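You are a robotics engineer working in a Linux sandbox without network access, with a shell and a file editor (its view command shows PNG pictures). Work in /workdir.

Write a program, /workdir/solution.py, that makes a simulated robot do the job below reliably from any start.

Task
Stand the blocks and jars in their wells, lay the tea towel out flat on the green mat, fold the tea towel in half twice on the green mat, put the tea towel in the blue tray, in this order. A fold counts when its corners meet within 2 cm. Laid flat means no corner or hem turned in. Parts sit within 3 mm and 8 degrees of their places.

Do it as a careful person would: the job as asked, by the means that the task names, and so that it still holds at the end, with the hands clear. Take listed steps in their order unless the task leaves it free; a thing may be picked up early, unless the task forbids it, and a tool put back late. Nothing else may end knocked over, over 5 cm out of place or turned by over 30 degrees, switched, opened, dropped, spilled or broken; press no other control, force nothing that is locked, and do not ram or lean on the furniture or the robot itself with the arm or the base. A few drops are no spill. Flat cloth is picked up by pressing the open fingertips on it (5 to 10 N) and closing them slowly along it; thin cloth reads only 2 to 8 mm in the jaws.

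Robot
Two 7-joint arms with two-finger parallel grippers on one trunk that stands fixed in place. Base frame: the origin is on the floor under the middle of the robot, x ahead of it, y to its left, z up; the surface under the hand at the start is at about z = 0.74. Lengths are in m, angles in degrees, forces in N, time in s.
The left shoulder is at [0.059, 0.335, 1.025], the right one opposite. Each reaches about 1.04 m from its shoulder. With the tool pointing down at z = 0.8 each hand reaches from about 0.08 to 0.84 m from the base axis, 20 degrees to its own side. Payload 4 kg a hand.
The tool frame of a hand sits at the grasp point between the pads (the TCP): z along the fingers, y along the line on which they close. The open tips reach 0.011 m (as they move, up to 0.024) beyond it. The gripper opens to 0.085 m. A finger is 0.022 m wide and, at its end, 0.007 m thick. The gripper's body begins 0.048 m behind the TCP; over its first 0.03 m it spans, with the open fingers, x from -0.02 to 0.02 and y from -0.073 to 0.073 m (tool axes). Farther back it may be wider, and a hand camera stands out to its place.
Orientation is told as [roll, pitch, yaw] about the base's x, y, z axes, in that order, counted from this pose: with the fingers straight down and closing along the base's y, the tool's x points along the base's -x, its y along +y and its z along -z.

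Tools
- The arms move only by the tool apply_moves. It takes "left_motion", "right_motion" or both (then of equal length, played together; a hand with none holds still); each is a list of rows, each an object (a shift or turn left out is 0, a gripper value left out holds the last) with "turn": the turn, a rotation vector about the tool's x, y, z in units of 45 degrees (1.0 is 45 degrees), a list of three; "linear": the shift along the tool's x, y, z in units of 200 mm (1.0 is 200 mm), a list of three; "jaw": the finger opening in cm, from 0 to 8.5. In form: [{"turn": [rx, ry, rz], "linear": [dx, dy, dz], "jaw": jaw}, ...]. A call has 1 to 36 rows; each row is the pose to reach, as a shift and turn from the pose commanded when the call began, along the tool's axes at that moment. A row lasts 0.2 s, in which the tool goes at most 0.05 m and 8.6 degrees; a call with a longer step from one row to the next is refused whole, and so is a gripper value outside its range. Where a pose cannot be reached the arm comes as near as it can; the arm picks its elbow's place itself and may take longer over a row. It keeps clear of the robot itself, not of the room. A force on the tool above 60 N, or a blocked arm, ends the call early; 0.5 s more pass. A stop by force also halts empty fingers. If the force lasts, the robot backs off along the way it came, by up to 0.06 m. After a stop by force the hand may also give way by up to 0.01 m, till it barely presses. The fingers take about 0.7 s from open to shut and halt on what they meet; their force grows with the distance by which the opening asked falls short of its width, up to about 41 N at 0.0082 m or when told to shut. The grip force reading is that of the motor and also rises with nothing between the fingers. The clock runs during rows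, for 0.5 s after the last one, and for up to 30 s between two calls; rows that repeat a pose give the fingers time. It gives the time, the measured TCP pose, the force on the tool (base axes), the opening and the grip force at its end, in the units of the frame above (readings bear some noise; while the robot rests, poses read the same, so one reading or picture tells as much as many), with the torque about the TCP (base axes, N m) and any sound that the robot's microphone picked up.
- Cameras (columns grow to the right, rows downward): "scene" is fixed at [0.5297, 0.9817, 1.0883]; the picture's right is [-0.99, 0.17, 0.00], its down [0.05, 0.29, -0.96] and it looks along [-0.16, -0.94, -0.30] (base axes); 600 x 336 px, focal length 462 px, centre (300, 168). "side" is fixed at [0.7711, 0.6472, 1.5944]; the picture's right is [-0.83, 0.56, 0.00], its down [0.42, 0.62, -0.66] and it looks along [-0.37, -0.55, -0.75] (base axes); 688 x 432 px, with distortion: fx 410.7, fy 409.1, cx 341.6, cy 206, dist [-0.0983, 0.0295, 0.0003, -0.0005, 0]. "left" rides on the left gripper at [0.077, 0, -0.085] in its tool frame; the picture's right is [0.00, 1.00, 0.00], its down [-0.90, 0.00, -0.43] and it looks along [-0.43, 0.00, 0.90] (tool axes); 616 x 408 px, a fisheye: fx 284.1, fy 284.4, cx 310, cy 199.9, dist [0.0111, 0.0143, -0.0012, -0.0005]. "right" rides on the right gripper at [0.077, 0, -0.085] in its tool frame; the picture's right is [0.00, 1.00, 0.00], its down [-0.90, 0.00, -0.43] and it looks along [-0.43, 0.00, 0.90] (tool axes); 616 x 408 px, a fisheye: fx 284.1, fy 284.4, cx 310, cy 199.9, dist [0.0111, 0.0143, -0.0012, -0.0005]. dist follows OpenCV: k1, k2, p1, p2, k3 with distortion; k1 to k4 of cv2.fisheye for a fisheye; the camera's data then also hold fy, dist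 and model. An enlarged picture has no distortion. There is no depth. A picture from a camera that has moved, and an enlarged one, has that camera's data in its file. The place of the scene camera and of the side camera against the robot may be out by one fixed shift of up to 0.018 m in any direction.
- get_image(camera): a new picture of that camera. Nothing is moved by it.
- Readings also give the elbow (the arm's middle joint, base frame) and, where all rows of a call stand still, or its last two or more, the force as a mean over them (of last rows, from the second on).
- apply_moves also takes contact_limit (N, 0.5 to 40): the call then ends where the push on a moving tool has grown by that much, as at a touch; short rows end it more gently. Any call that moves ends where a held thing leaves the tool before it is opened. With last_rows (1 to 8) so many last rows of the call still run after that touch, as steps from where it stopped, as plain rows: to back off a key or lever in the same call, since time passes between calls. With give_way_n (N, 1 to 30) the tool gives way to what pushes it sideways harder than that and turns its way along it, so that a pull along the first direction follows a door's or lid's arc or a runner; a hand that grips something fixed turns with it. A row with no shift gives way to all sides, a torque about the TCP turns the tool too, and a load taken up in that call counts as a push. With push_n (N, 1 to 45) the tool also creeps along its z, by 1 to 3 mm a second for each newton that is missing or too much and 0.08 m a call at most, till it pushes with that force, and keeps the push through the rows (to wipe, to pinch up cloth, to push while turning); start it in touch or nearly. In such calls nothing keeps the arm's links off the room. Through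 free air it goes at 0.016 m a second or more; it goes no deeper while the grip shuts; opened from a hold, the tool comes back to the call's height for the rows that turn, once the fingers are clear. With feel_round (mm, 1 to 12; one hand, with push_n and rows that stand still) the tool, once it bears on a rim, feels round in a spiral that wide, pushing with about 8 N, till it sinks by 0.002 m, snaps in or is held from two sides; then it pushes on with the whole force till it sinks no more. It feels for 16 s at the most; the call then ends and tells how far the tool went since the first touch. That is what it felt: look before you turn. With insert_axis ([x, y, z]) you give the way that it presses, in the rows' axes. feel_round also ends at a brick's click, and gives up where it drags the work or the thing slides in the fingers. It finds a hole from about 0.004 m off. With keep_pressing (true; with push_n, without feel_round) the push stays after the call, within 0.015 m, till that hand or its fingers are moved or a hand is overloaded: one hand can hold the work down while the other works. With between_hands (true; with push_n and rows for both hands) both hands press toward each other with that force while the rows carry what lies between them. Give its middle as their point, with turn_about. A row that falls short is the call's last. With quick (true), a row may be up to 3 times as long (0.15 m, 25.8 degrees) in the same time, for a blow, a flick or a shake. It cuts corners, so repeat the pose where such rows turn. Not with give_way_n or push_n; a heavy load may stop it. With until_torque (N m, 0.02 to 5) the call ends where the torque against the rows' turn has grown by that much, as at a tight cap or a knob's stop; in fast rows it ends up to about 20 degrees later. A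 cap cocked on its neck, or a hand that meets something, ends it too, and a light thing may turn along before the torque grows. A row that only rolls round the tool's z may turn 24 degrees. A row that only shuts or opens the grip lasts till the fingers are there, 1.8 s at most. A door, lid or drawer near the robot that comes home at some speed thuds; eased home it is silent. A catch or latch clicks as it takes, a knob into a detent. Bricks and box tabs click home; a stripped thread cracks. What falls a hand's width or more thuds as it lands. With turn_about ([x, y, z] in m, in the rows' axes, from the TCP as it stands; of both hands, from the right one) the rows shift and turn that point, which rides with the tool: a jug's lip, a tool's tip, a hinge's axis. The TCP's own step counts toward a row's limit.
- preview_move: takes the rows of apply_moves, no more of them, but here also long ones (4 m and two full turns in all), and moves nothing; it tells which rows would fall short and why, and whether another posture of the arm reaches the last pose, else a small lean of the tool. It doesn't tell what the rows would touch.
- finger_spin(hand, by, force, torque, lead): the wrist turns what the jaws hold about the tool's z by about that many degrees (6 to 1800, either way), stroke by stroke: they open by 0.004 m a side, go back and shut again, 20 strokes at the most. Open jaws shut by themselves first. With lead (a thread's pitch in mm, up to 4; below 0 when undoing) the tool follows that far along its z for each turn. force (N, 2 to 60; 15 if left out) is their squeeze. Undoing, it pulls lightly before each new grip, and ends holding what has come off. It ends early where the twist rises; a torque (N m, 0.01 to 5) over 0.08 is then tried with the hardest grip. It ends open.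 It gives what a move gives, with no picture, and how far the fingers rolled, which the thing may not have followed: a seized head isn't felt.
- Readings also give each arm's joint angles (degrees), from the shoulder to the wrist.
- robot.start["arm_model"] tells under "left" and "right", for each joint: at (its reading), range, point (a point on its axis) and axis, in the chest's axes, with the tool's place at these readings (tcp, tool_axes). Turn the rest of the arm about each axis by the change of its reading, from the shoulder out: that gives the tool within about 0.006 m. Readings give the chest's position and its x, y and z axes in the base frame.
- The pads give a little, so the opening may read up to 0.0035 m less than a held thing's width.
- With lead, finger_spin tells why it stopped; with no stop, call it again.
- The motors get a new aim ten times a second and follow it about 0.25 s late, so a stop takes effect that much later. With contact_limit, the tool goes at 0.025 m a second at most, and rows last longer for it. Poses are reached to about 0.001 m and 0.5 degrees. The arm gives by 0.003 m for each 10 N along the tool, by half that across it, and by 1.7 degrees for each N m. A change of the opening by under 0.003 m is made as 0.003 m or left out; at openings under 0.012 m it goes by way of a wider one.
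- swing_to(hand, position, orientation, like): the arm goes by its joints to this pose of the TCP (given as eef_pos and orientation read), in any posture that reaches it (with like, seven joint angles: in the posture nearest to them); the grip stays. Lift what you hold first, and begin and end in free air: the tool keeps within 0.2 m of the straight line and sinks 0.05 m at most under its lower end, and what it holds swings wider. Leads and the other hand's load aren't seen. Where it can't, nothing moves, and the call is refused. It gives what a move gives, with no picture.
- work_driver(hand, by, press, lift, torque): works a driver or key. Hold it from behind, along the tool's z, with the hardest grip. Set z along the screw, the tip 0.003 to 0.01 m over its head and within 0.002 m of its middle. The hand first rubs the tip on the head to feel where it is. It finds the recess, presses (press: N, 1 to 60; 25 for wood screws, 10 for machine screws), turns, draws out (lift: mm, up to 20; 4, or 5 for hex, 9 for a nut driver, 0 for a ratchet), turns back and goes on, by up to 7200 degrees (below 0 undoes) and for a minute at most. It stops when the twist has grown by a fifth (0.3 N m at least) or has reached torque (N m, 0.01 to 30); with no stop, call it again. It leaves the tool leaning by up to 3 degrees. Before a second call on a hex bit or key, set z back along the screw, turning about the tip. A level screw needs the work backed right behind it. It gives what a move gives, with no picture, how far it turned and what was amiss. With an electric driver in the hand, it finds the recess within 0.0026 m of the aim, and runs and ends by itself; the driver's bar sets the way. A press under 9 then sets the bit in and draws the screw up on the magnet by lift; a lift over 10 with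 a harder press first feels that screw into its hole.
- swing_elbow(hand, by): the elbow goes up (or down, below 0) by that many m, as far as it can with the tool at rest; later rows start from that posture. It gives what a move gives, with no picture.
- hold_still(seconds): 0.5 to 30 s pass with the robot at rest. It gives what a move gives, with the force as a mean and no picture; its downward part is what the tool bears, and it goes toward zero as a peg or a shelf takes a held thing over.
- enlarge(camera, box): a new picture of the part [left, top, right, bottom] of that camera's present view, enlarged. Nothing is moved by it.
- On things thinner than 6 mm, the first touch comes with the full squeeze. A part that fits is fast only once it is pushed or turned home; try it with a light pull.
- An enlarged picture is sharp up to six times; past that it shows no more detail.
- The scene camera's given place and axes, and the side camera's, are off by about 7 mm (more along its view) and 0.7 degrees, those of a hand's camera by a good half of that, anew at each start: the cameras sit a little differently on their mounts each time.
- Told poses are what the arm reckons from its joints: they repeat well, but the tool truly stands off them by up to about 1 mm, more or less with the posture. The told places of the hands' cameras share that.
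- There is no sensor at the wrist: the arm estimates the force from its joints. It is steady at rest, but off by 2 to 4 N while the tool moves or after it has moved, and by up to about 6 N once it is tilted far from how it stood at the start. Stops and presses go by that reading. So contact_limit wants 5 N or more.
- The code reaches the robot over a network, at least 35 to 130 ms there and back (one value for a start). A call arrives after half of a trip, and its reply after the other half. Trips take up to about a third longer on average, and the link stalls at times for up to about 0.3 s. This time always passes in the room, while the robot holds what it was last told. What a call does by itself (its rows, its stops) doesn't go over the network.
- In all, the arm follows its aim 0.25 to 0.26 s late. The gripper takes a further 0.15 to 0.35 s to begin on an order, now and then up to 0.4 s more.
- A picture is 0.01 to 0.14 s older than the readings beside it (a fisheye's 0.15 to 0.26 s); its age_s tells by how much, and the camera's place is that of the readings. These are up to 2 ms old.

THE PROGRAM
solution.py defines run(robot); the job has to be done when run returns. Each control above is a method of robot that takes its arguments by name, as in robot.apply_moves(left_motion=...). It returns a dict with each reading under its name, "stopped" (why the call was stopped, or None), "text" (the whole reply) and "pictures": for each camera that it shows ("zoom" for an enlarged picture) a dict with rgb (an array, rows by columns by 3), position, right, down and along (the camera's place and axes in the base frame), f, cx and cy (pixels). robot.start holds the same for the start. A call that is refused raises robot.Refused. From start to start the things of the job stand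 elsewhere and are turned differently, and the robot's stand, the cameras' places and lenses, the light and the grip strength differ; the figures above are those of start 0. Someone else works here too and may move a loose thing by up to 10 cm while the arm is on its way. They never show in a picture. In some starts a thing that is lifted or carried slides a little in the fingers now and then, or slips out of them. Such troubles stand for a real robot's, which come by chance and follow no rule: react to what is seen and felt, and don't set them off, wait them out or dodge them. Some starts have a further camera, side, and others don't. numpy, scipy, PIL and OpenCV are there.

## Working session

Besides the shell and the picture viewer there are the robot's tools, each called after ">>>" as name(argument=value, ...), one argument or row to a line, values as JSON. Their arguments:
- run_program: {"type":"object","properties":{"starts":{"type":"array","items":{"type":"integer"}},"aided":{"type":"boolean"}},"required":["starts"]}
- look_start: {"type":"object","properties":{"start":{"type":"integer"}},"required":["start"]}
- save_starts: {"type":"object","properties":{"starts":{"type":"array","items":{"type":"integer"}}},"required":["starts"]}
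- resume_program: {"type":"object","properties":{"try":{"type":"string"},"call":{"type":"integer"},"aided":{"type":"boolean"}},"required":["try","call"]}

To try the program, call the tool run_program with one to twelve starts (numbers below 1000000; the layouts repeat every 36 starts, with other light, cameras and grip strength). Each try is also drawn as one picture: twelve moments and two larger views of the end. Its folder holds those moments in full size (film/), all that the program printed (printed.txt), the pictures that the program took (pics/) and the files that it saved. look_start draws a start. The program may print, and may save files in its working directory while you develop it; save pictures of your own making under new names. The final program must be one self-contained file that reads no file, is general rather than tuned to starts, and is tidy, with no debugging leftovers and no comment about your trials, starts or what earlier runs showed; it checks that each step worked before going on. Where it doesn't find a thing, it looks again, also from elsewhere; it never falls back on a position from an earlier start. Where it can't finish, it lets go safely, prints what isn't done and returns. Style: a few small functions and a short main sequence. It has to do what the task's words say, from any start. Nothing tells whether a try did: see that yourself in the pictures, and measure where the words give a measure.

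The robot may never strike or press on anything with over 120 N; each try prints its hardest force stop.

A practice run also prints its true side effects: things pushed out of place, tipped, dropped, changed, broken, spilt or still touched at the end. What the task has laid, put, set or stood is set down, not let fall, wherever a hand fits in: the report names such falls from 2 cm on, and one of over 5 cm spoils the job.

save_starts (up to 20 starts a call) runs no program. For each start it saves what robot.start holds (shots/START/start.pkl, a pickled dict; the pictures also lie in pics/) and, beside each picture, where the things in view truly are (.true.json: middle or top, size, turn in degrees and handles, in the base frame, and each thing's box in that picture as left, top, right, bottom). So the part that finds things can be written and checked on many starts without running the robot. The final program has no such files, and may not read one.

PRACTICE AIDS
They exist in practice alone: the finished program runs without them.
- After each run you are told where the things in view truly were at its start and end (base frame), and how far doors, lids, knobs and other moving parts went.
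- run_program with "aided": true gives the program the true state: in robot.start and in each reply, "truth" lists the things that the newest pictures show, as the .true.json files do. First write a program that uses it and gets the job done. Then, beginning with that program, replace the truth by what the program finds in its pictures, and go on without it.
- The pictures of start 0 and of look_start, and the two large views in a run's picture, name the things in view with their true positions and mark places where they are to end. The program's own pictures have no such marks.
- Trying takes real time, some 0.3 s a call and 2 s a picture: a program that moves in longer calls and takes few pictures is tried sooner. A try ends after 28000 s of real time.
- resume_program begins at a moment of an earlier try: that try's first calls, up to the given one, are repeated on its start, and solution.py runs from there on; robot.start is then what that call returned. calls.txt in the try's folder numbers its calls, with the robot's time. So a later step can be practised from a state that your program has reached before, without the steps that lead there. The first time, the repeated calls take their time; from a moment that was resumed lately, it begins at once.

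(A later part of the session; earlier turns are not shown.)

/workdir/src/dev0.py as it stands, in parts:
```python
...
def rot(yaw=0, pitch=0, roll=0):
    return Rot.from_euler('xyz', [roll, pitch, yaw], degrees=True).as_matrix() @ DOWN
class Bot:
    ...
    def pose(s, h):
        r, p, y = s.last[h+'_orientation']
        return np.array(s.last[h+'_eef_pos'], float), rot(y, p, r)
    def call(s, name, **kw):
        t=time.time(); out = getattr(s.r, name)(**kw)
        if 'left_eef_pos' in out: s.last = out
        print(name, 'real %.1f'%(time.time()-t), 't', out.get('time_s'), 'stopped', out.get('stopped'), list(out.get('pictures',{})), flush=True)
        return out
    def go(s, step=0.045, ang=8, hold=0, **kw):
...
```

>>> run_program(
  starts=[0],
  aided=true,
)

```text
start 0: the program ran to its end; ended at 10 s after 9 calls; force stops 0; side effects: none; picture: runs/003_start0/film.png
truly, at the start (base frame, m): round printing block middle [0.477, 0.361, 0.769], turned 76.0 degrees; square printing block middle [0.401, 0.518, 0.769], turned 77.0 degrees; oblong printing block middle [0.473, 0.445, 0.769], turned -82.0 degrees; three-sided printing block middle [0.382, 0.391, 0.769], turned -40.0 degrees; six-sided printing block middle [0.463, 0.507, 0.769], turned -78.0 degrees; ink jar middle [0.418, 0.445, 0.77], turned -90.0 degrees; ink jar middle [0.371, 0.456, 0.77], turned -80.0 degrees; tea towel middle [0.538, 0.082, 0.761], its own corners [[0.566, -0.049, 0.741], [0.603, 0.098, 0.741], [0.464, 0.17, 0.741], [0.493, 0.039, 0.741]], 24% lying open; green mat top [0.503, 0.07, 0.74], turned -90.0 degrees; linen tray top [0.437, -0.334, 0.744], turned -88.0 degrees; printing set board middle [0.513, 0.445, 0.748], turned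 -90.0 degrees; printing block holder middle [0.598, 0.445, 0.758], turned -90.0 degrees
truly, at the end (base frame, m): round printing block middle [0.477, 0.361, 0.769], turned 76.0 degrees; square printing block middle [0.401, 0.518, 0.769], turned 77.0 degrees; oblong printing block middle [0.473, 0.445, 0.769], turned -82.0 degrees; three-sided printing block middle [0.382, 0.391, 0.769], turned -40.0 degrees; six-sided printing block middle [0.463, 0.507, 0.769], turned -78.0 degrees; ink jar middle [0.418, 0.445, 0.77], turned -90.0 degrees; ink jar middle [0.371, 0.456, 0.77], turned -80.0 degrees; tea towel middle [0.538, 0.082, 0.761], its own corners [[0.566, -0.049, 0.741], [0.603, 0.098, 0.741], [0.464, 0.17, 0.741], [0.493, 0.039, 0.741]], 24% lying open; green mat top [0.503, 0.07, 0.74], turned -90.0 degrees; linen tray top [0.437, -0.334, 0.744], turned -88.0 degrees; printing block holder middle [0.598, 0.445, 0.758], turned -90.0 degrees; printing set board middle [0.513, 0.445, 0.748], turned -90.0 degrees; blue tray middle [0.437, -0.334, 0.755], turned -88.0 degrees
4], 'yaw': -82.0, 'tilt': 0, 'foot_top_z': [0.749, 0.789]}, {'name': 'three-sided printing block', 'centre': [0.382, 0.391, 0.769], 'size': [0.04, 0.034, 0.04], 'yaw': -40.0, 'tilt': 0, 'foot_top_z': [0.749, 0.789]}, {'name': 'six-sided printing block', 'centre': [0.463, 0.507, 0.769], 'size': [0.037, 0.032, 0.04], 'yaw': -78.0, 'tilt': 0, 'foot_top_z': [0.749, 0.789]}, {'name': 'ink jar', 'centre': [0.418, 0.445, 0.77], 'size': [0.024, 0.024, 0.042], 'yaw': -90.0, 'tilt': 0, 'foot_top_z': [0.749, 0.791]}, {'name': 'ink jar', 'centre': [0.371, 0.456, 0.77], 'size': [0.024, 0.024, 0.042], 'yaw': -80.0, 'tilt': 0, 'foot_top_z': [0.749, 0.791]}, {'name': 'tea towel', 'centre': [0.538, 0.082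, 0.761], 'corners': [[0.433, 0.043, 0.745], [0.629, -0.006, 0.752], [0.613, 0.142, 0.766], [0.465, 0.201, 0.741]], 'top_z': 0.817, 'own_corners': [[0.566, -0.049, 0.741], [0.603, 0.098, 0.741], [0.464, 0.17, 0.741], [0.493, 0.039, 0.741]], 'lies_open': 0.24}, {'name': 'green mat', 'top': [0.503, 0.07, 0.74], 'size': [0.54, 0.37], 'yaw': -90.0}, {'name': 'linen tray', 'top': [0.437, -0.334, 0.744], 'size': [0.274, 0.209], 'yaw': -88.0}, {'name': 'printing set board', 'centre': [0.513, 0.445, 0.748], 'size': [0.19, 0.345, 0.016], 'yaw': -90.0, 'tilt': 0, 'foot_top_z': [0.74, 0.756]}, {'name': 'printing block holder', 'centre': [0.598, 0.445, 0.758], 'size': [0.16, 0.15, 0.018], 'yaw': -90.0, 'tilt': 0, 'foot_top_z': [0.749, 0.767]}, {'name': 'blue tray', 'centre': [0.437, -0.334, 0.755], 'size': [0.28, 0.215, 0.03], 'yaw': -88.0, 'tilt': 0, 'foot_top_z': [0.74, 0.77]}]
get_image real 1.4 t None stopped None ['left']
taken
dict_keys(['stopped', 'text', 'taken', 'truth', 'pictures'])
enlarge real 1.1 t None stopped None ['zoom']
1.55 times; it has an f, cx and cy of its own
{'position': array([0.3931, 0.4445, 0.9447]), 'right': array([0.001, 1.   , 0.   ]), 'down': array([ 0.9031, -0.001 ,  0.4294]), 'along': array([ 4.294e-01, -4.000e-04, -9.031e-01]), 'f': 440.1, 'cx': 312.8, 'cy': 467.4, 'age_s': 0.252, 'rgb': (616, 616, 3)}
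apply_moves real 1.0 t 3.5 stopped None []
enlarge real 1.2 t None stopped None ['zoom']
enlarge real 1.1 t None stopped None ['zoom']
enlarge real 0.5 t None stopped None ['zoom']
hold_still real 2.9 t 9.6 stopped None []
preview_move real 0.8 t None stopped None []
left hand would fall short: row 1 (row 1: joint 4 at its end (1 is at the shoulder); short by 0.447 m and 0.0 degrees; no clear posture reaches the last pose from here)
0.07675695419311523
```

```bash
cd /workdir; ls -R runs/003_start0; cut -c1-400 runs/003_start0/printed.txt | head -50; cat runs/003_start0/calls.txt | cut -c1-200
```

```text
runs/003_start0:
a.pkl
b.pkl
c.pkl
calls.txt
d.pkl
e.pkl
film
film.png
pics
printed.txt
solution.py

runs/003_start0/film:
00_0s.png
01_0s.png
02_0s.png
03_10s.png
04_10s.png
05_10s.png
06_10s.png
07_10s.png
08_10s.png
09_10s.png
10_10s.png
11_10s.png

runs/003_start0/pics:
000_left.json
000_left.png
000_right.json
000_right.png
000_scene.json
000_scene.png
000_side.json
000_side.png
002_left.json
002_left.png
003_zoom.json
003_zoom.png
005_zoom.json
005_zoom.png
006_zoom.json
006_zoom.png
007_zoom.json
007_zoom.png
/workdir/runs/003_start0 ['.link', 'solution.py', 'printed.txt', 'pics'] True
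['Refused', 'start']
apply_moves real 1.5 t 1.8 stopped None []
time_s: 1.8
left_eef_pos: [0.4701, 0.4451, 0.86]
left_orientation: [0.0, 0.0, 0.0]
left_ft_force: [0.2, -0.1, 0.3]
left_moment: [-0.16, 0.23, -0.2]
left_width: 0.0853
left_grip_force: 0.1
left_joint angles: [2.8, 30.5, 26.6, 106.8, -18.1, 46.9, -146.9]
left_elbow: [0.276, 0.325, 1.3858]
right_eef_pos: [0.5004, 0.0004, 0.9996]
right_orientation: [0.1, 0.1, 0.0]
right_ft_force: [-1.7, 1.4, 0.5]
right_moment: [-0.11, -0.25, -0.03]
right_width: 0.0853
right_grip_force: 0.1
right_joint angles: [37.3, 35.1, 1.1, 65.9, -0.8, 79.0, 143.8]
right_elbow: [0.2559, -0.1881, 1.369]
left joints allow a turn about the tool's z of: [360.0, -70.0]
right joints allow a turn about the tool's z of: [360.0, -40.0]
chest position: [0.0, -0.0, 1.0248]
chest axes: [[1.0, 0.0, 0.0], [0.0, 1.0, 0.0], [0.0, 0.0, 1.0]]
dict_keys(['stopped', 'text', 'time_s', 'left_eef_pos', 'left_orientation', 'left_ft_force', 'left_moment', 'left_width', 'left_grip_force', 'left_joint angles', 'left_elbow', 'right_eef_pos', 'right_orientation', 'right_ft_force', 'right_moment', 'right_width', 'right_grip_force', 'right_joint angles', 'right_elbow', "left joints allow a turn about the tool's z of", "right joints allow a turn abo
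[{'name': 'round printing block', 'centre': [0.477, 0.361, 0.769], 'size': [0.034, 0.034, 0.04], 'yaw': 76.0, 'tilt': 0, 'foot_top_z': [0.749, 0.789]}, {'name': 'square printing block', 'centre': [0.401, 0.518, 0.769], 'size': [0.03, 0.03, 0.04], 'yaw': 77.0, 'tilt': 0, 'foot_top_z': [0.749, 0.789]}, {'name': 'oblong printing block', 'centre': [0.473, 0.445, 0.769], 'size': [0.02, 0.042, 0.04], 'y
get_image real 1.4 t None stopped None ['left']
taken
dict_keys(['stopped', 'text', 'taken', 'truth', 'pictures'])
enlarge real 1.1 t None stopped None ['zoom']
1.55 times; it has an f, cx and cy of its own
{'position': array([0.3931, 0.4445, 0.9447]), 'right': array([0.001, 1.   , 0.   ]), 'down': array([ 0.9031, -0.001 ,  0.4294]), 'along': array([ 4.294e-01, -4.000e-04, -9.031e-01]), 'f': 440.1, 'cx': 312.8, 'cy': 467.4, 'age_s': 0.252, 'rgb': (616, 616, 3)}
apply_moves real 1.0 t 3.5 stopped None []
enlarge real 1.2 t None stopped None ['zoom']
enlarge real 1.1 t None stopped None ['zoom']
enlarge real 0.5 t None stopped None ['zoom']
hold_still real 2.9 t 9.6 stopped None []
preview_move real 0.8 t None stopped None []
left hand would fall short: row 1 (row 1: joint 4 at its end (1 is at the shoulder); short by 0.447 m and 0.0 degrees; no clear posture reaches the last pose from here)
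0.07675695419311523
1 1.8 s apply_moves
2 1.9 s get_image
3 2.1 s enlarge
4 3.5 s apply_moves
5 3.6 s enlarge
6 3.8 s enlarge
7 3.9 s enlarge
8 9.6 s hold_still
9 9.7 s preview_move
```

```bash
cd /workdir; cat > mont.py <<'E'
import sys, cv2, numpy as np
def mont(ims,n,fn,w=None):
    ims=[cv2.imread(i) if isinstance(i,str) else i for i in ims]
    ims=[cv2.cvtColor(i,cv2.COLOR_GRAY2BGR) if i.ndim==2 else i for i in ims]
    if w: ims=[cv2.resize(i,(w,int(i.shape[0]*w/i.shape[1])),interpolation=cv2.INTER_AREA) for i in ims]
    H=max(i.shape[0] for i in ims);W=max(i.shape[1] for i in ims)
    ims=[cv2.copyMakeBorder(i,0,H-i.shape[0],0,W-i.shape[1],0) for i in ims]
    while len(ims)%n: ims.append(np.zeros_like(ims[0]))
    cv2.imwrite(fn,np.vstack([np.hstack(ims[i:i+n]) for i in range(0,len(ims),n)]))
if __name__=='__main__':
    mont(sys.argv[4:],int(sys.argv[2]),sys.argv[1],int(sys.argv[3]))
E
python3 mont.py v/m.png 3 0 runs/003_start0/pics/00[2-7]*.png; cat runs/003_start0/pics/00[2-7]*.json
```

```text
{"position": [0.3932, 0.4444, 0.9446], "right": [0.001, 1.0, 0.0003], "down": [0.9034, -0.0011, 0.4289], "along": [0.4289, -0.0002, -0.9034], "f": 284.1, "cx": 310.0, "cy": 199.9, "fy": 284.4, "dist": [0.0111, 0.0143, -0.0012, -0.0005], "model": "fisheye", "age_s": 0.223}{"position": [0.3931, 0.4445, 0.9447], "right": [0.001, 1.0, 0.0], "down": [0.9031, -0.001, 0.4294], "along": [0.4294, -0.0004, -0.9031], "f": 440.1, "cx": 312.8, "cy": 467.4, "age_s": 0.252}{"position": [0.5428, 0.4447, 0.9443], "right": [-0.0003, 1.0, 0.0004], "down": [0.904, 0.0001, 0.4277], "along": [0.4277, 0.0005, -0.904], "f": 440.1, "cx": 312.8, "cy": 467.4, "age_s": 0.236}{"position": [0.4229, -0.0014, 1.0854], "right": [0.0015, 1.0, 0.0022], "down": [0.9027, -0.0024, 0.4304], "along": [0.4304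, 0.0014, -0.9027], "f": 421.8, "cx": 98.0, "cy": 356.5, "age_s": 0.237}{"position": [0.5297, 0.9817, 1.0883], "right": [-0.9862, 0.1653, 0.0], "down": [0.0489, 0.2916, -0.9553], "along": [-0.1579, -0.9422, -0.2956], "f": 1409.9, "cx": 223.6, "cy": -158.8, "age_s": 0.094}
```

View /workdir/v/m.png

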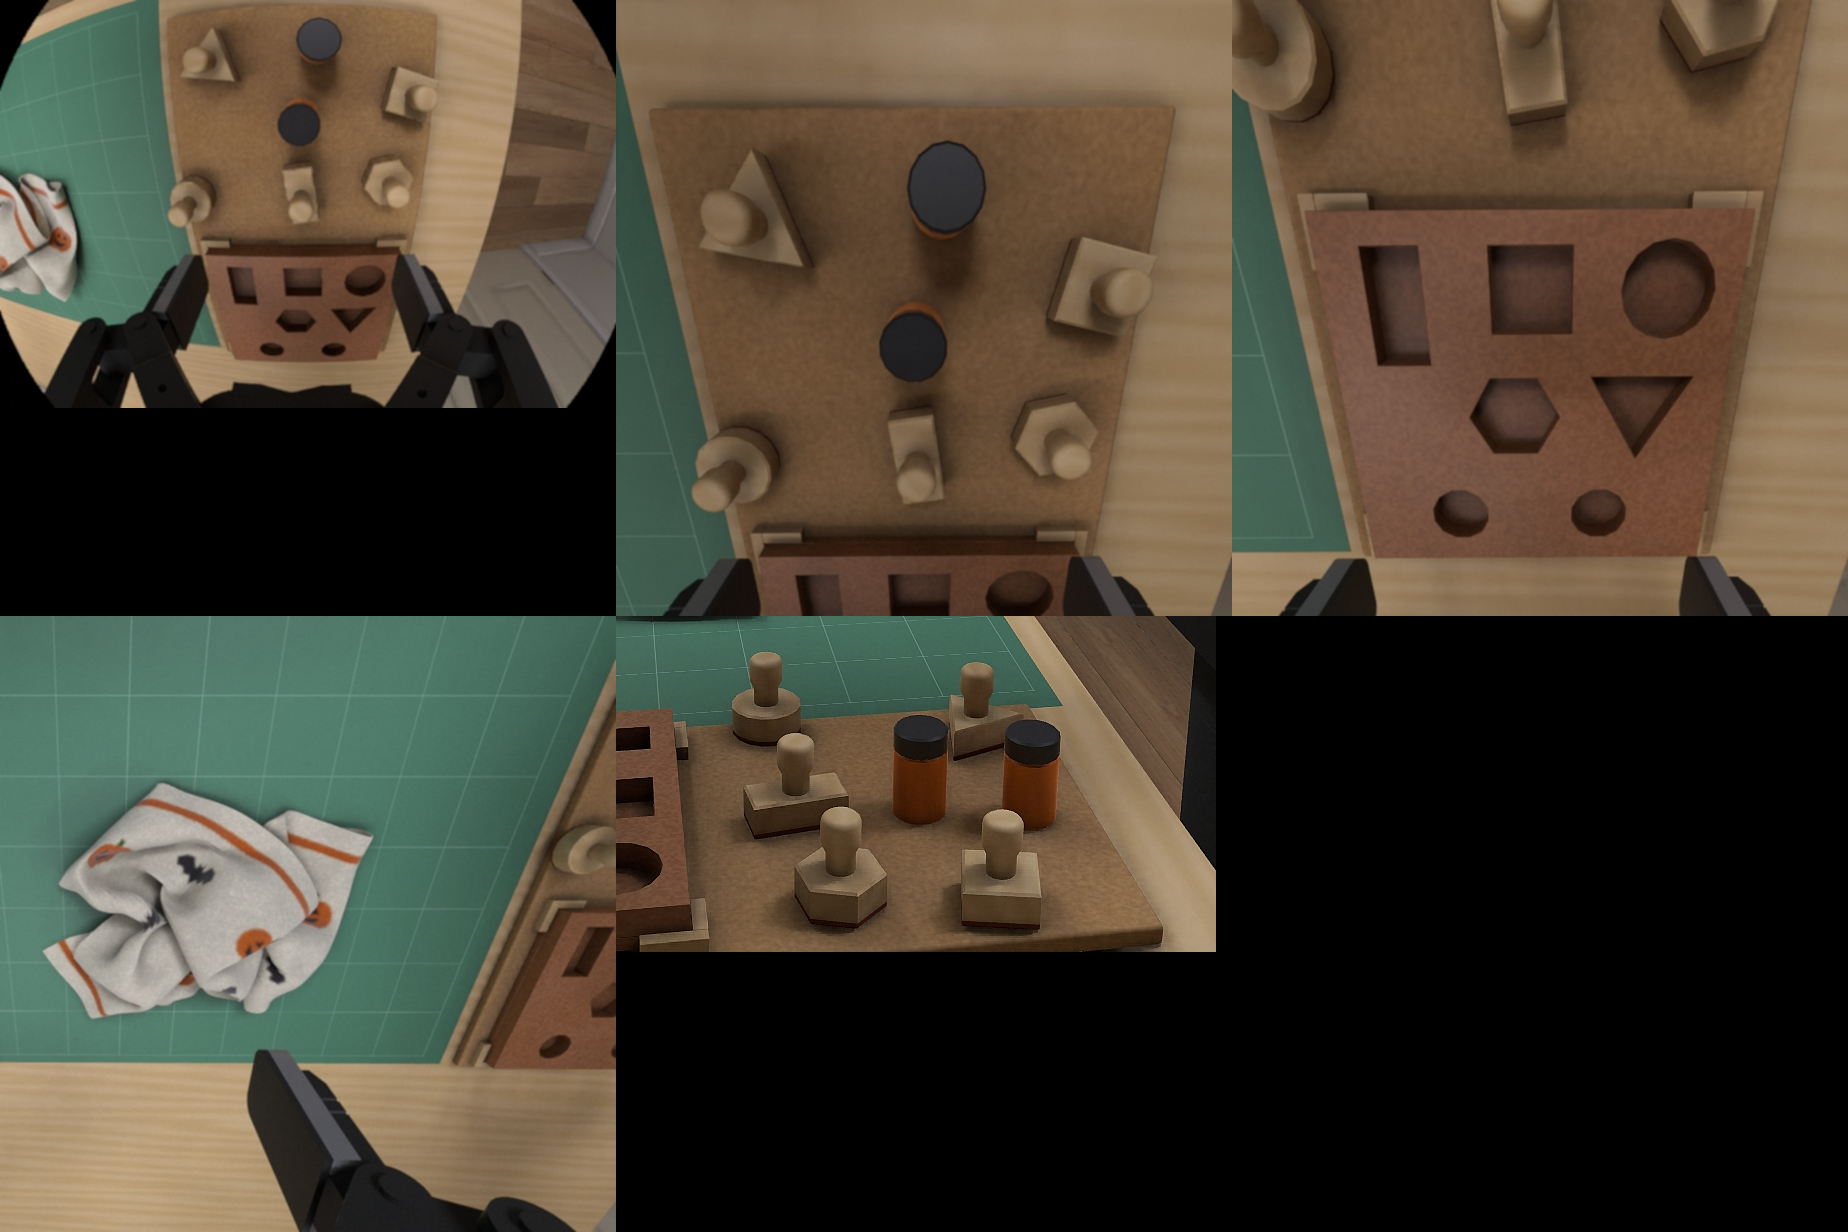

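```bash
cd /workdir; cat >> src/dev0.py <<'E'
def towel(b):
    o = b.call('get_image', camera='side')
    t = [t for t in o['truth'] if t['name']=='tea towel'][0]
    print('TOWEL', t['own_corners'], t['lies_open']); return np.array(t['own_corners'])
def project(c, P):
    P = np.array(P,float)-c['position']; x,y,z = P@c['right'],P@c['down'],P@c['along']
    if c.get('model')=='fisheye':
        r=np.hypot(x,y); th=np.arctan2(r,z); k=c['dist']; d=th*(1+k[0]*th**2+k[1]*th**4+k[2]*th**6+k[3]*th**8)/r
        return np.array([c['cx']+c['f']*x*d, c['cy']+c['fy']*y*d])
    return np.array([c['cx']+c['f']*x/z, c['cy']+c['f']*y/z])
def zoom(b, cam, P, size):
    c = b.r.start['pictures'][cam] if 'pictures' in b.r.start and cam in b.r.start['pictures'] else pickle.load(open(f'/workdir/shots/{START}/start.pkl','rb'))['pictures'][cam]
    u,v = project(c,P); s = size*c['f']/np.linalg.norm(np.array(P)-c['position'])/2
    H,W=c['rgb'].shape[:2]
    b.call('enlarge', camera=cam, box=[int(max(0,u-s*1.6)),int(max(0,v-s)),int(min(W,u+s*1.6)),int(min(H,v+s))])
def show(b,h):
    L=b.last; print('   ',h,L[h+'_eef_pos'],L[h+'_orientation'],L[h+'_ft_force'],L[h+'_width'],L[h+'_grip_force'])
def pinch(b, h, xy, yaw, w=0.03, push=7):
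    R=rot(yaw)
    b.go(**{h:([*xy,0.85],R,w)})
    b.go(**{h:([*xy,0.772],R,w)}); show(b,h)
    b.go(**{h:([*xy,0.75],R,w)}, contact_limit=5, step=0.004); show(b,h)
    o=b.call('apply_moves', **{h+'_motion':[dict(jaw=w*100)]*3+[dict(jaw=float(j)) for j in np.linspace(w*100,0,8)[1:]]+[dict(jaw=0)]*2}, push_n=push); show(b,h); print(o['text'].split('\n')[-3:])
E
cat > src/e1.py <<'E'
START=0
def run(robot):
    b = Bot(robot)
    c = towel(b)
    pinch(b,'right',c[0][:2]+[0.014,0.017], 30, w=0.03)
    zoom(b,'scene',c[0],0.15); b.call('get_image',camera='right')
    p,R=b.pose('right')
    b.go(right=(p+[0,0,0.05],R)); show(b,'right')
    zoom(b,'scene',c[0],0.2); b.call('get_image',camera='right')
    pinch(b,'left',c[2][:2]+[0.01,-0.02], 30, w=0.03)
    zoom(b,'scene',c[2],0.15); b.call('get_image',camera='left')
    p,R=b.pose('left')
    b.go(left=(p+[0,0,0.05],R)); show(b,'left')
    zoom(b,'scene',c[2],0.2); b.call('get_image',camera='left')
    towel(b)
    b.go(left=([0.5,0.24,1.0],None),right=([0.5,-0.1,1.0],None),step=0.03); show(b,'left'); show(b,'right')
    towel(b)
    for d in (0.2,0.22,0.24,0.25):
        b.go(left=([0.5,0.07+d,1.05],None),right=([0.5,0.07-d,1.05],None),step=0.01); show(b,'left'); show(b,'right')
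        towel(b)
E
cat src/dev0.py src/e1.py > solution.py
```

```text
(no output)
```

>>> run_program(
  starts=[0],
  aided=true,
)

```text
start 0: the program ran to its end; ended at 40 s after 30 calls; force stops 0; side effects: none; picture: runs/004_start0/film.png
truly, at the start (base frame, m): round printing block middle [0.477, 0.361, 0.769], turned 76.0 degrees; square printing block middle [0.401, 0.518, 0.769], turned 77.0 degrees; oblong printing block middle [0.473, 0.445, 0.769], turned -82.0 degrees; three-sided printing block middle [0.382, 0.391, 0.769], turned -40.0 degrees; six-sided printing block middle [0.463, 0.507, 0.769], turned -78.0 degrees; ink jar middle [0.418, 0.445, 0.77], turned -90.0 degrees; ink jar middle [0.371, 0.456, 0.77], turned -80.0 degrees; tea towel middle [0.538, 0.082, 0.761], its own corners [[0.566, -0.049, 0.741], [0.603, 0.098, 0.741], [0.464, 0.17, 0.741], [0.493, 0.039, 0.741]], 24% lying open; green mat top [0.503, 0.07, 0.74], turned -90.0 degrees; linen tray top [0.437, -0.334, 0.744], turned -88.0 degrees; printing set board middle [0.513, 0.445, 0.748], turned -90.0 degrees; printing block holder middle [0.598, 0.445, 0.758], turned -90.0 degrees
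truly, at the end (base frame, m): round printing block middle [0.477, 0.361, 0.769], turned 76.0 degrees; square printing block middle [0.401, 0.518, 0.769], turned 77.0 degrees; oblong printing block middle [0.473, 0.445, 0.769], turned -82.0 degrees; three-sided printing block middle [0.382, 0.391, 0.769], turned -40.0 degrees; six-sided printing block middle [0.463, 0.507, 0.769], turned -78.0 degrees; ink jar middle [0.418, 0.445, 0.77], turned -90.0 degrees; ink jar middle [0.371, 0.456, 0.77], turned -80.0 degrees; tea towel middle [0.535, 0.084, 0.758], its own corners [[0.584, -0.059, 0.741], [0.603, 0.098, 0.741], [0.461, 0.176, 0.741], [0.49, 0.044, 0.741]], 27% lying open; green mat top [0.503, 0.07, 0.74], turned -90.0 degrees; linen tray top [0.437, -0.334, 0.744], turned -88.0 degrees; printing set board middle [0.513, 0.445, 0.748], turned -90.0 degrees; printing block holder middle [0.598, 0.445, 0.758], turned -90.0 degrees; blue tray middle [0.437, -0.334, 0.755], turned -88.0 degrees
e []
    left [0.475, 0.1481, 0.7666] [-0.2, 0.3, 30.3] [0.6, -0.6, 7.1] 0.0 32.5
["left joints allow a turn about the tool's z of: [360.0, 0.0]", 'chest position: [-0.0001, -0.0, 1.0248]', 'chest axes: [[1.0, 0.0, 0.0001], [0.0, 1.0, 0.0], [-0.0001, 0.0, 1.0]]']
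enlarge real 2.0 t None stopped None ['zoom']
get_image real 2.1 t None stopped None ['left']
apply_moves real 4.2 t 31.5 stopped None []
    left [0.4736, 0.1484, 0.8143] [-0.1, 0.4, 30.2] [0.5, -1.5, -1.4] 0.0 32.6
enlarge real 1.1 t None stopped None ['zoom']
get_image real 1.3 t None stopped None ['left']
get_image real 1.0 t None stopped None ['side']
TOWEL [[0.584, -0.059, 0.741], [0.603, 0.098, 0.741], [0.461, 0.176, 0.741], [0.49, 0.044, 0.741]] 0.27
apply_moves real 4.3 t 34.3 stopped None []
    left [0.5002, 0.2404, 1.0005] [-0.1, 0.5, 30.3] [0.0, -0.4, -0.3] 0.0 33.0
    right [0.4997, -0.1002, 1.0004] [-0.3, -0.3, 29.9] [-1.4, 1.2, 1.5] 0.0 32.6
get_image real 1.1 t None stopped None ['side']
TOWEL [[0.584, -0.059, 0.741], [0.603, 0.098, 0.741], [0.461, 0.176, 0.741], [0.49, 0.044, 0.741]] 0.27
apply_moves real 2.0 t 36.3 stopped None []
    left [0.4993, 0.2689, 1.05] [-0.1, 0.5, 30.3] [-0.5, -1.3, -0.8] 0.0 32.3
    right [0.5001, -0.1293, 1.0503] [-0.3, -0.3, 29.9] [-0.6, 0.7, 0.2] 0.0 33.5
get_image real 1.4 t None stopped None ['side']
TOWEL [[0.584, -0.059, 0.741], [0.603, 0.098, 0.741], [0.461, 0.176, 0.741], [0.49, 0.044, 0.741]] 0.27
apply_moves real 1.4 t 37.7 stopped None []
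    left [0.5002, 0.2898, 1.0498] [-0.1, 0.5, 30.3] [1.1, -1.5, 1.3] 0.0 33.0
    right [0.5, -0.1504, 1.0492] [-0.3, -0.2, 29.9] [-1.1, 1.7, 0.1] 0.0 33.1
get_image real 1.1 t None stopped None ['side']
TOWEL [[0.584, -0.059, 0.741], [0.603, 0.098, 0.741], [0.461, 0.176, 0.741], [0.49, 0.044, 0.741]] 0.27
apply_moves real 1.6 t 39.1 stopped None []
    left [0.5005, 0.3098, 1.0498] [-0.1, 0.5, 30.3] [-0.1, -1.7, -0.3] 0.0 33.2
    right [0.5, -0.1698, 1.05] [-0.3, -0.2, 29.9] [-0.6, -0.1, 0.7] 0.0 33.6
get_image real 1.1 t None stopped None ['side']
TOWEL [[0.584, -0.059, 0.741], [0.603, 0.098, 0.741], [0.461, 0.176, 0.741], [0.49, 0.044, 0.741]] 0.27
apply_moves real 1.4 t 40.3 stopped None []
    left [0.4997, 0.3203, 1.0497] [-0.1, 0.5, 30.3] [-0.3, -1.8, -0.2] 0.0 33.0
    right [0.5005, -0.1799, 1.0502] [-0.3, -0.2, 30.0] [-1.5, 1.8, 0.5] 0.0 32.9
get_image real 1.1 t None stopped None ['side']
TOWEL [[0.584, -0.059, 0.741], [0.603, 0.098, 0.741], [0.461, 0.176, 0.741], [0.49, 0.044, 0.741]] 0.27
```

```bash
cd /workdir; R=runs/004_start0; head -32 $R/printed.txt | cut -c1-200; python3 mont.py v/m.png 4 500 $(ls $R/pics/*.png | tail -n +6 | head -8)
```

```text
get_image real 1.2 t None stopped None ['side']
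TOWEL [[0.566, -0.049, 0.741], [0.603, 0.098, 0.741], [0.464, 0.17, 0.741], [0.493, 0.039, 0.741]] 0.24
apply_moves real 2.9 t 2.3 stopped None []
apply_moves real 2.3 t 3.5 stopped None []
    right [0.5801, -0.032, 0.7716] [0.0, 0.0, 30.3] [-1.2, 0.7, 0.0] 0.0305 0.0
apply_moves real 4.6 t 4.9 stopped stopped in row 4 (right hand): the force on the tool changed by as much as was asked; the commanded pose now lies on the row's line, as far along as the tool got []
    right [0.5816, -0.0315, 0.7663] [0.1, 0.0, 30.3] [-1.3, 0.5, 2.4] 0.0305 0.3
apply_moves real 33.6 t 16.4 stopped None []
    right [0.5814, -0.03, 0.7665] [-0.2, -0.4, 29.9] [-3.1, 2.3, 6.8] 0.0 32.9
["right joints allow a turn about the tool's z of: [360.0, -30.0]", 'chest position: [-0.0001, -0.0, 1.0248]', 'chest axes: [[1.0, 0.0, 0.0001], [0.0, 1.0, 0.0], [-0.0001, 0.0, 1.0]]']
enlarge real 1.7 t None stopped None ['zoom']
get_image real 1.7 t None stopped None ['right']
apply_moves real 3.3 t 17.7 stopped None []
    right [0.5812, -0.0317, 0.8121] [-0.3, -0.3, 29.9] [-2.3, 1.7, 0.1] 0.0 33.5
enlarge real 0.8 t None stopped None ['zoom']
get_image real 1.2 t None stopped None ['right']
apply_moves real 4.6 t 21.8 stopped None []
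apply_moves real 5.0 t 23.6 stopped None []
    left [0.4735, 0.1482, 0.7721] [0.2, 0.1, 30.2] [1.2, -0.3, 0.9] 0.0295 0.0
apply_moves real 4.5 t 25.0 stopped stopped in row 4 (left hand): the force on the tool changed by as much as was asked; the commanded pose now lies on the row's line, as far along as the tool got []
    left [0.474, 0.1483, 0.7663] [0.0, 0.1, 30.1] [-0.3, 0.0, 3.3] 0.03 0.1
apply_moves real 20.4 t 30.2 stopped None []
    left [0.475, 0.1481, 0.7666] [-0.2, 0.3, 30.3] [0.6, -0.6, 7.1] 0.0 32.5
["left joints allow a turn about the tool's z of: [360.0, 0.0]", 'chest position: [-0.0001, -0.0, 1.0248]', 'chest axes: [[1.0, 0.0, 0.0001], [0.0, 1.0, 0.0], [-0.0001, 0.0, 1.0]]']
enlarge real 2.0 t None stopped None ['zoom']
get_image real 2.1 t None stopped None ['left']
apply_moves real 4.2 t 31.5 stopped None []
    left [0.4736, 0.1484, 0.8143] [-0.1, 0.4, 30.2] [0.5, -1.5, -1.4] 0.0 32.6
enlarge real 1.1 t None stopped None ['zoom']
get_image real 1.3 t None stopped None ['left']
get_image real 1.0 t None stopped None ['side']
TOWEL [[0.584, -0.059, 0.741], [0.603, 0.098, 0.741], [0.461, 0.176, 0.741], [0.49, 0.044, 0.741]] 0.27
```

View /workdir/v/m.png

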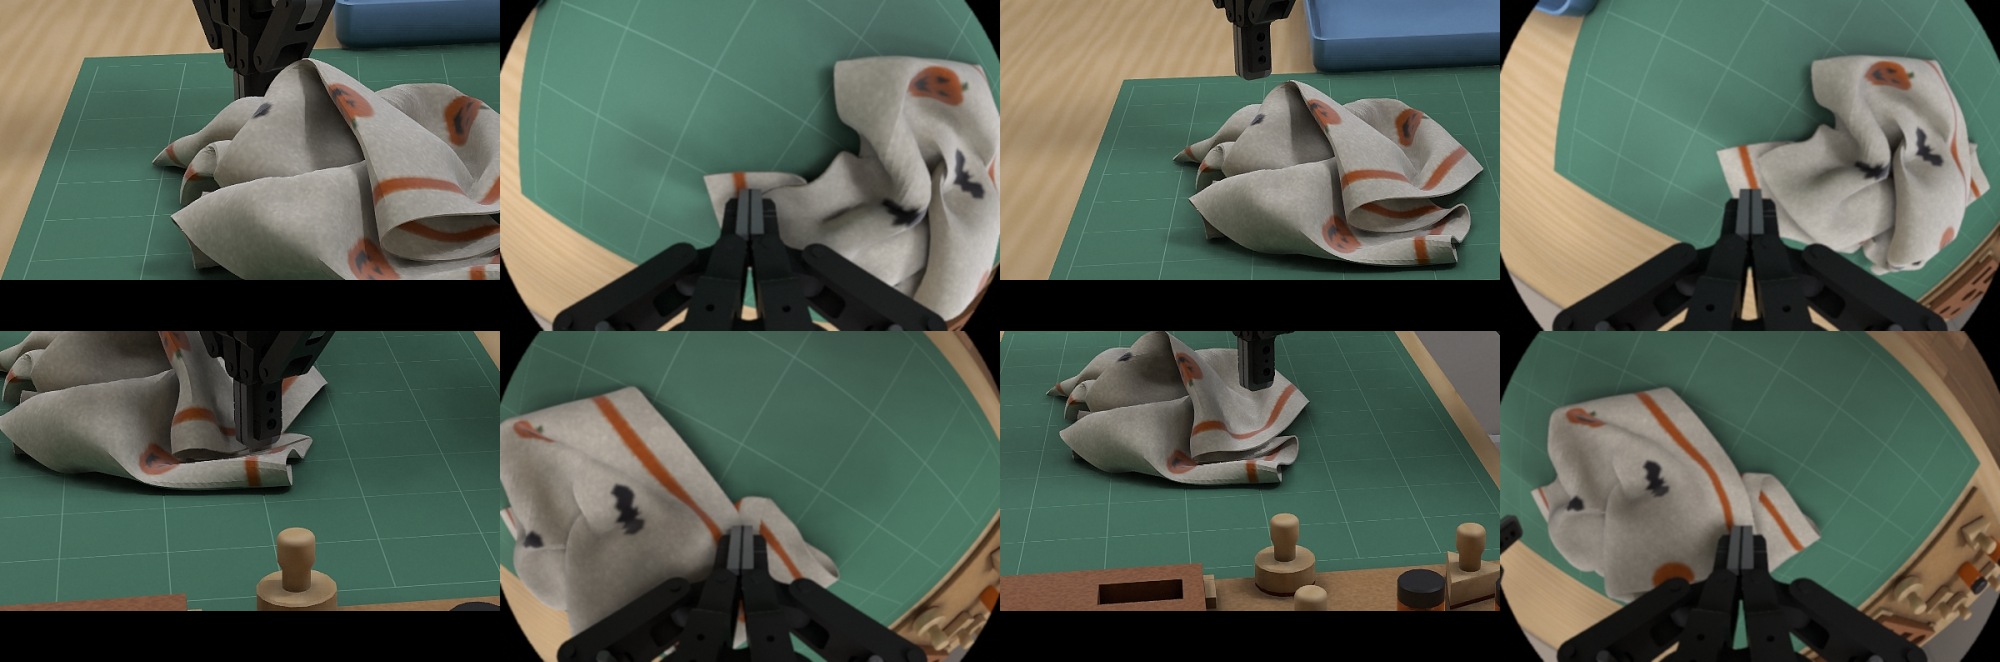

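```bash
cd /workdir; cat > src/e1.py <<'E'
START=0
def run(robot):
    b = Bot(robot)
    c = towel(b)
    for w,yaw,off in ((0.06,-40,[0.022,0.027]),):
        pinch(b,'right',c[0][:2]+off, yaw, w=w)
        b.call('enlarge',camera='right',box=[190,130,430,330])
        p,R=b.pose('right')
        b.go(right=(p+[0,0,0.05],R)); show(b,'right')
        zoom(b,'scene',c[0]+[0,0,0.05],0.2); b.call('enlarge',camera='right',box=[190,130,430,330])
        c = towel(b)
    b.go(right=([0.5,0.0,1.0],None),step=0.03); show(b,'right')
    towel(b); b.call('get_image',camera='scene')
    b.go(right=([0.5,0.0,1.3],None),step=0.03); show(b,'right')
    towel(b); b.call('get_image',camera='scene')
E
cat src/dev0.py src/e1.py > solution.py
```

```text
(no output)
```

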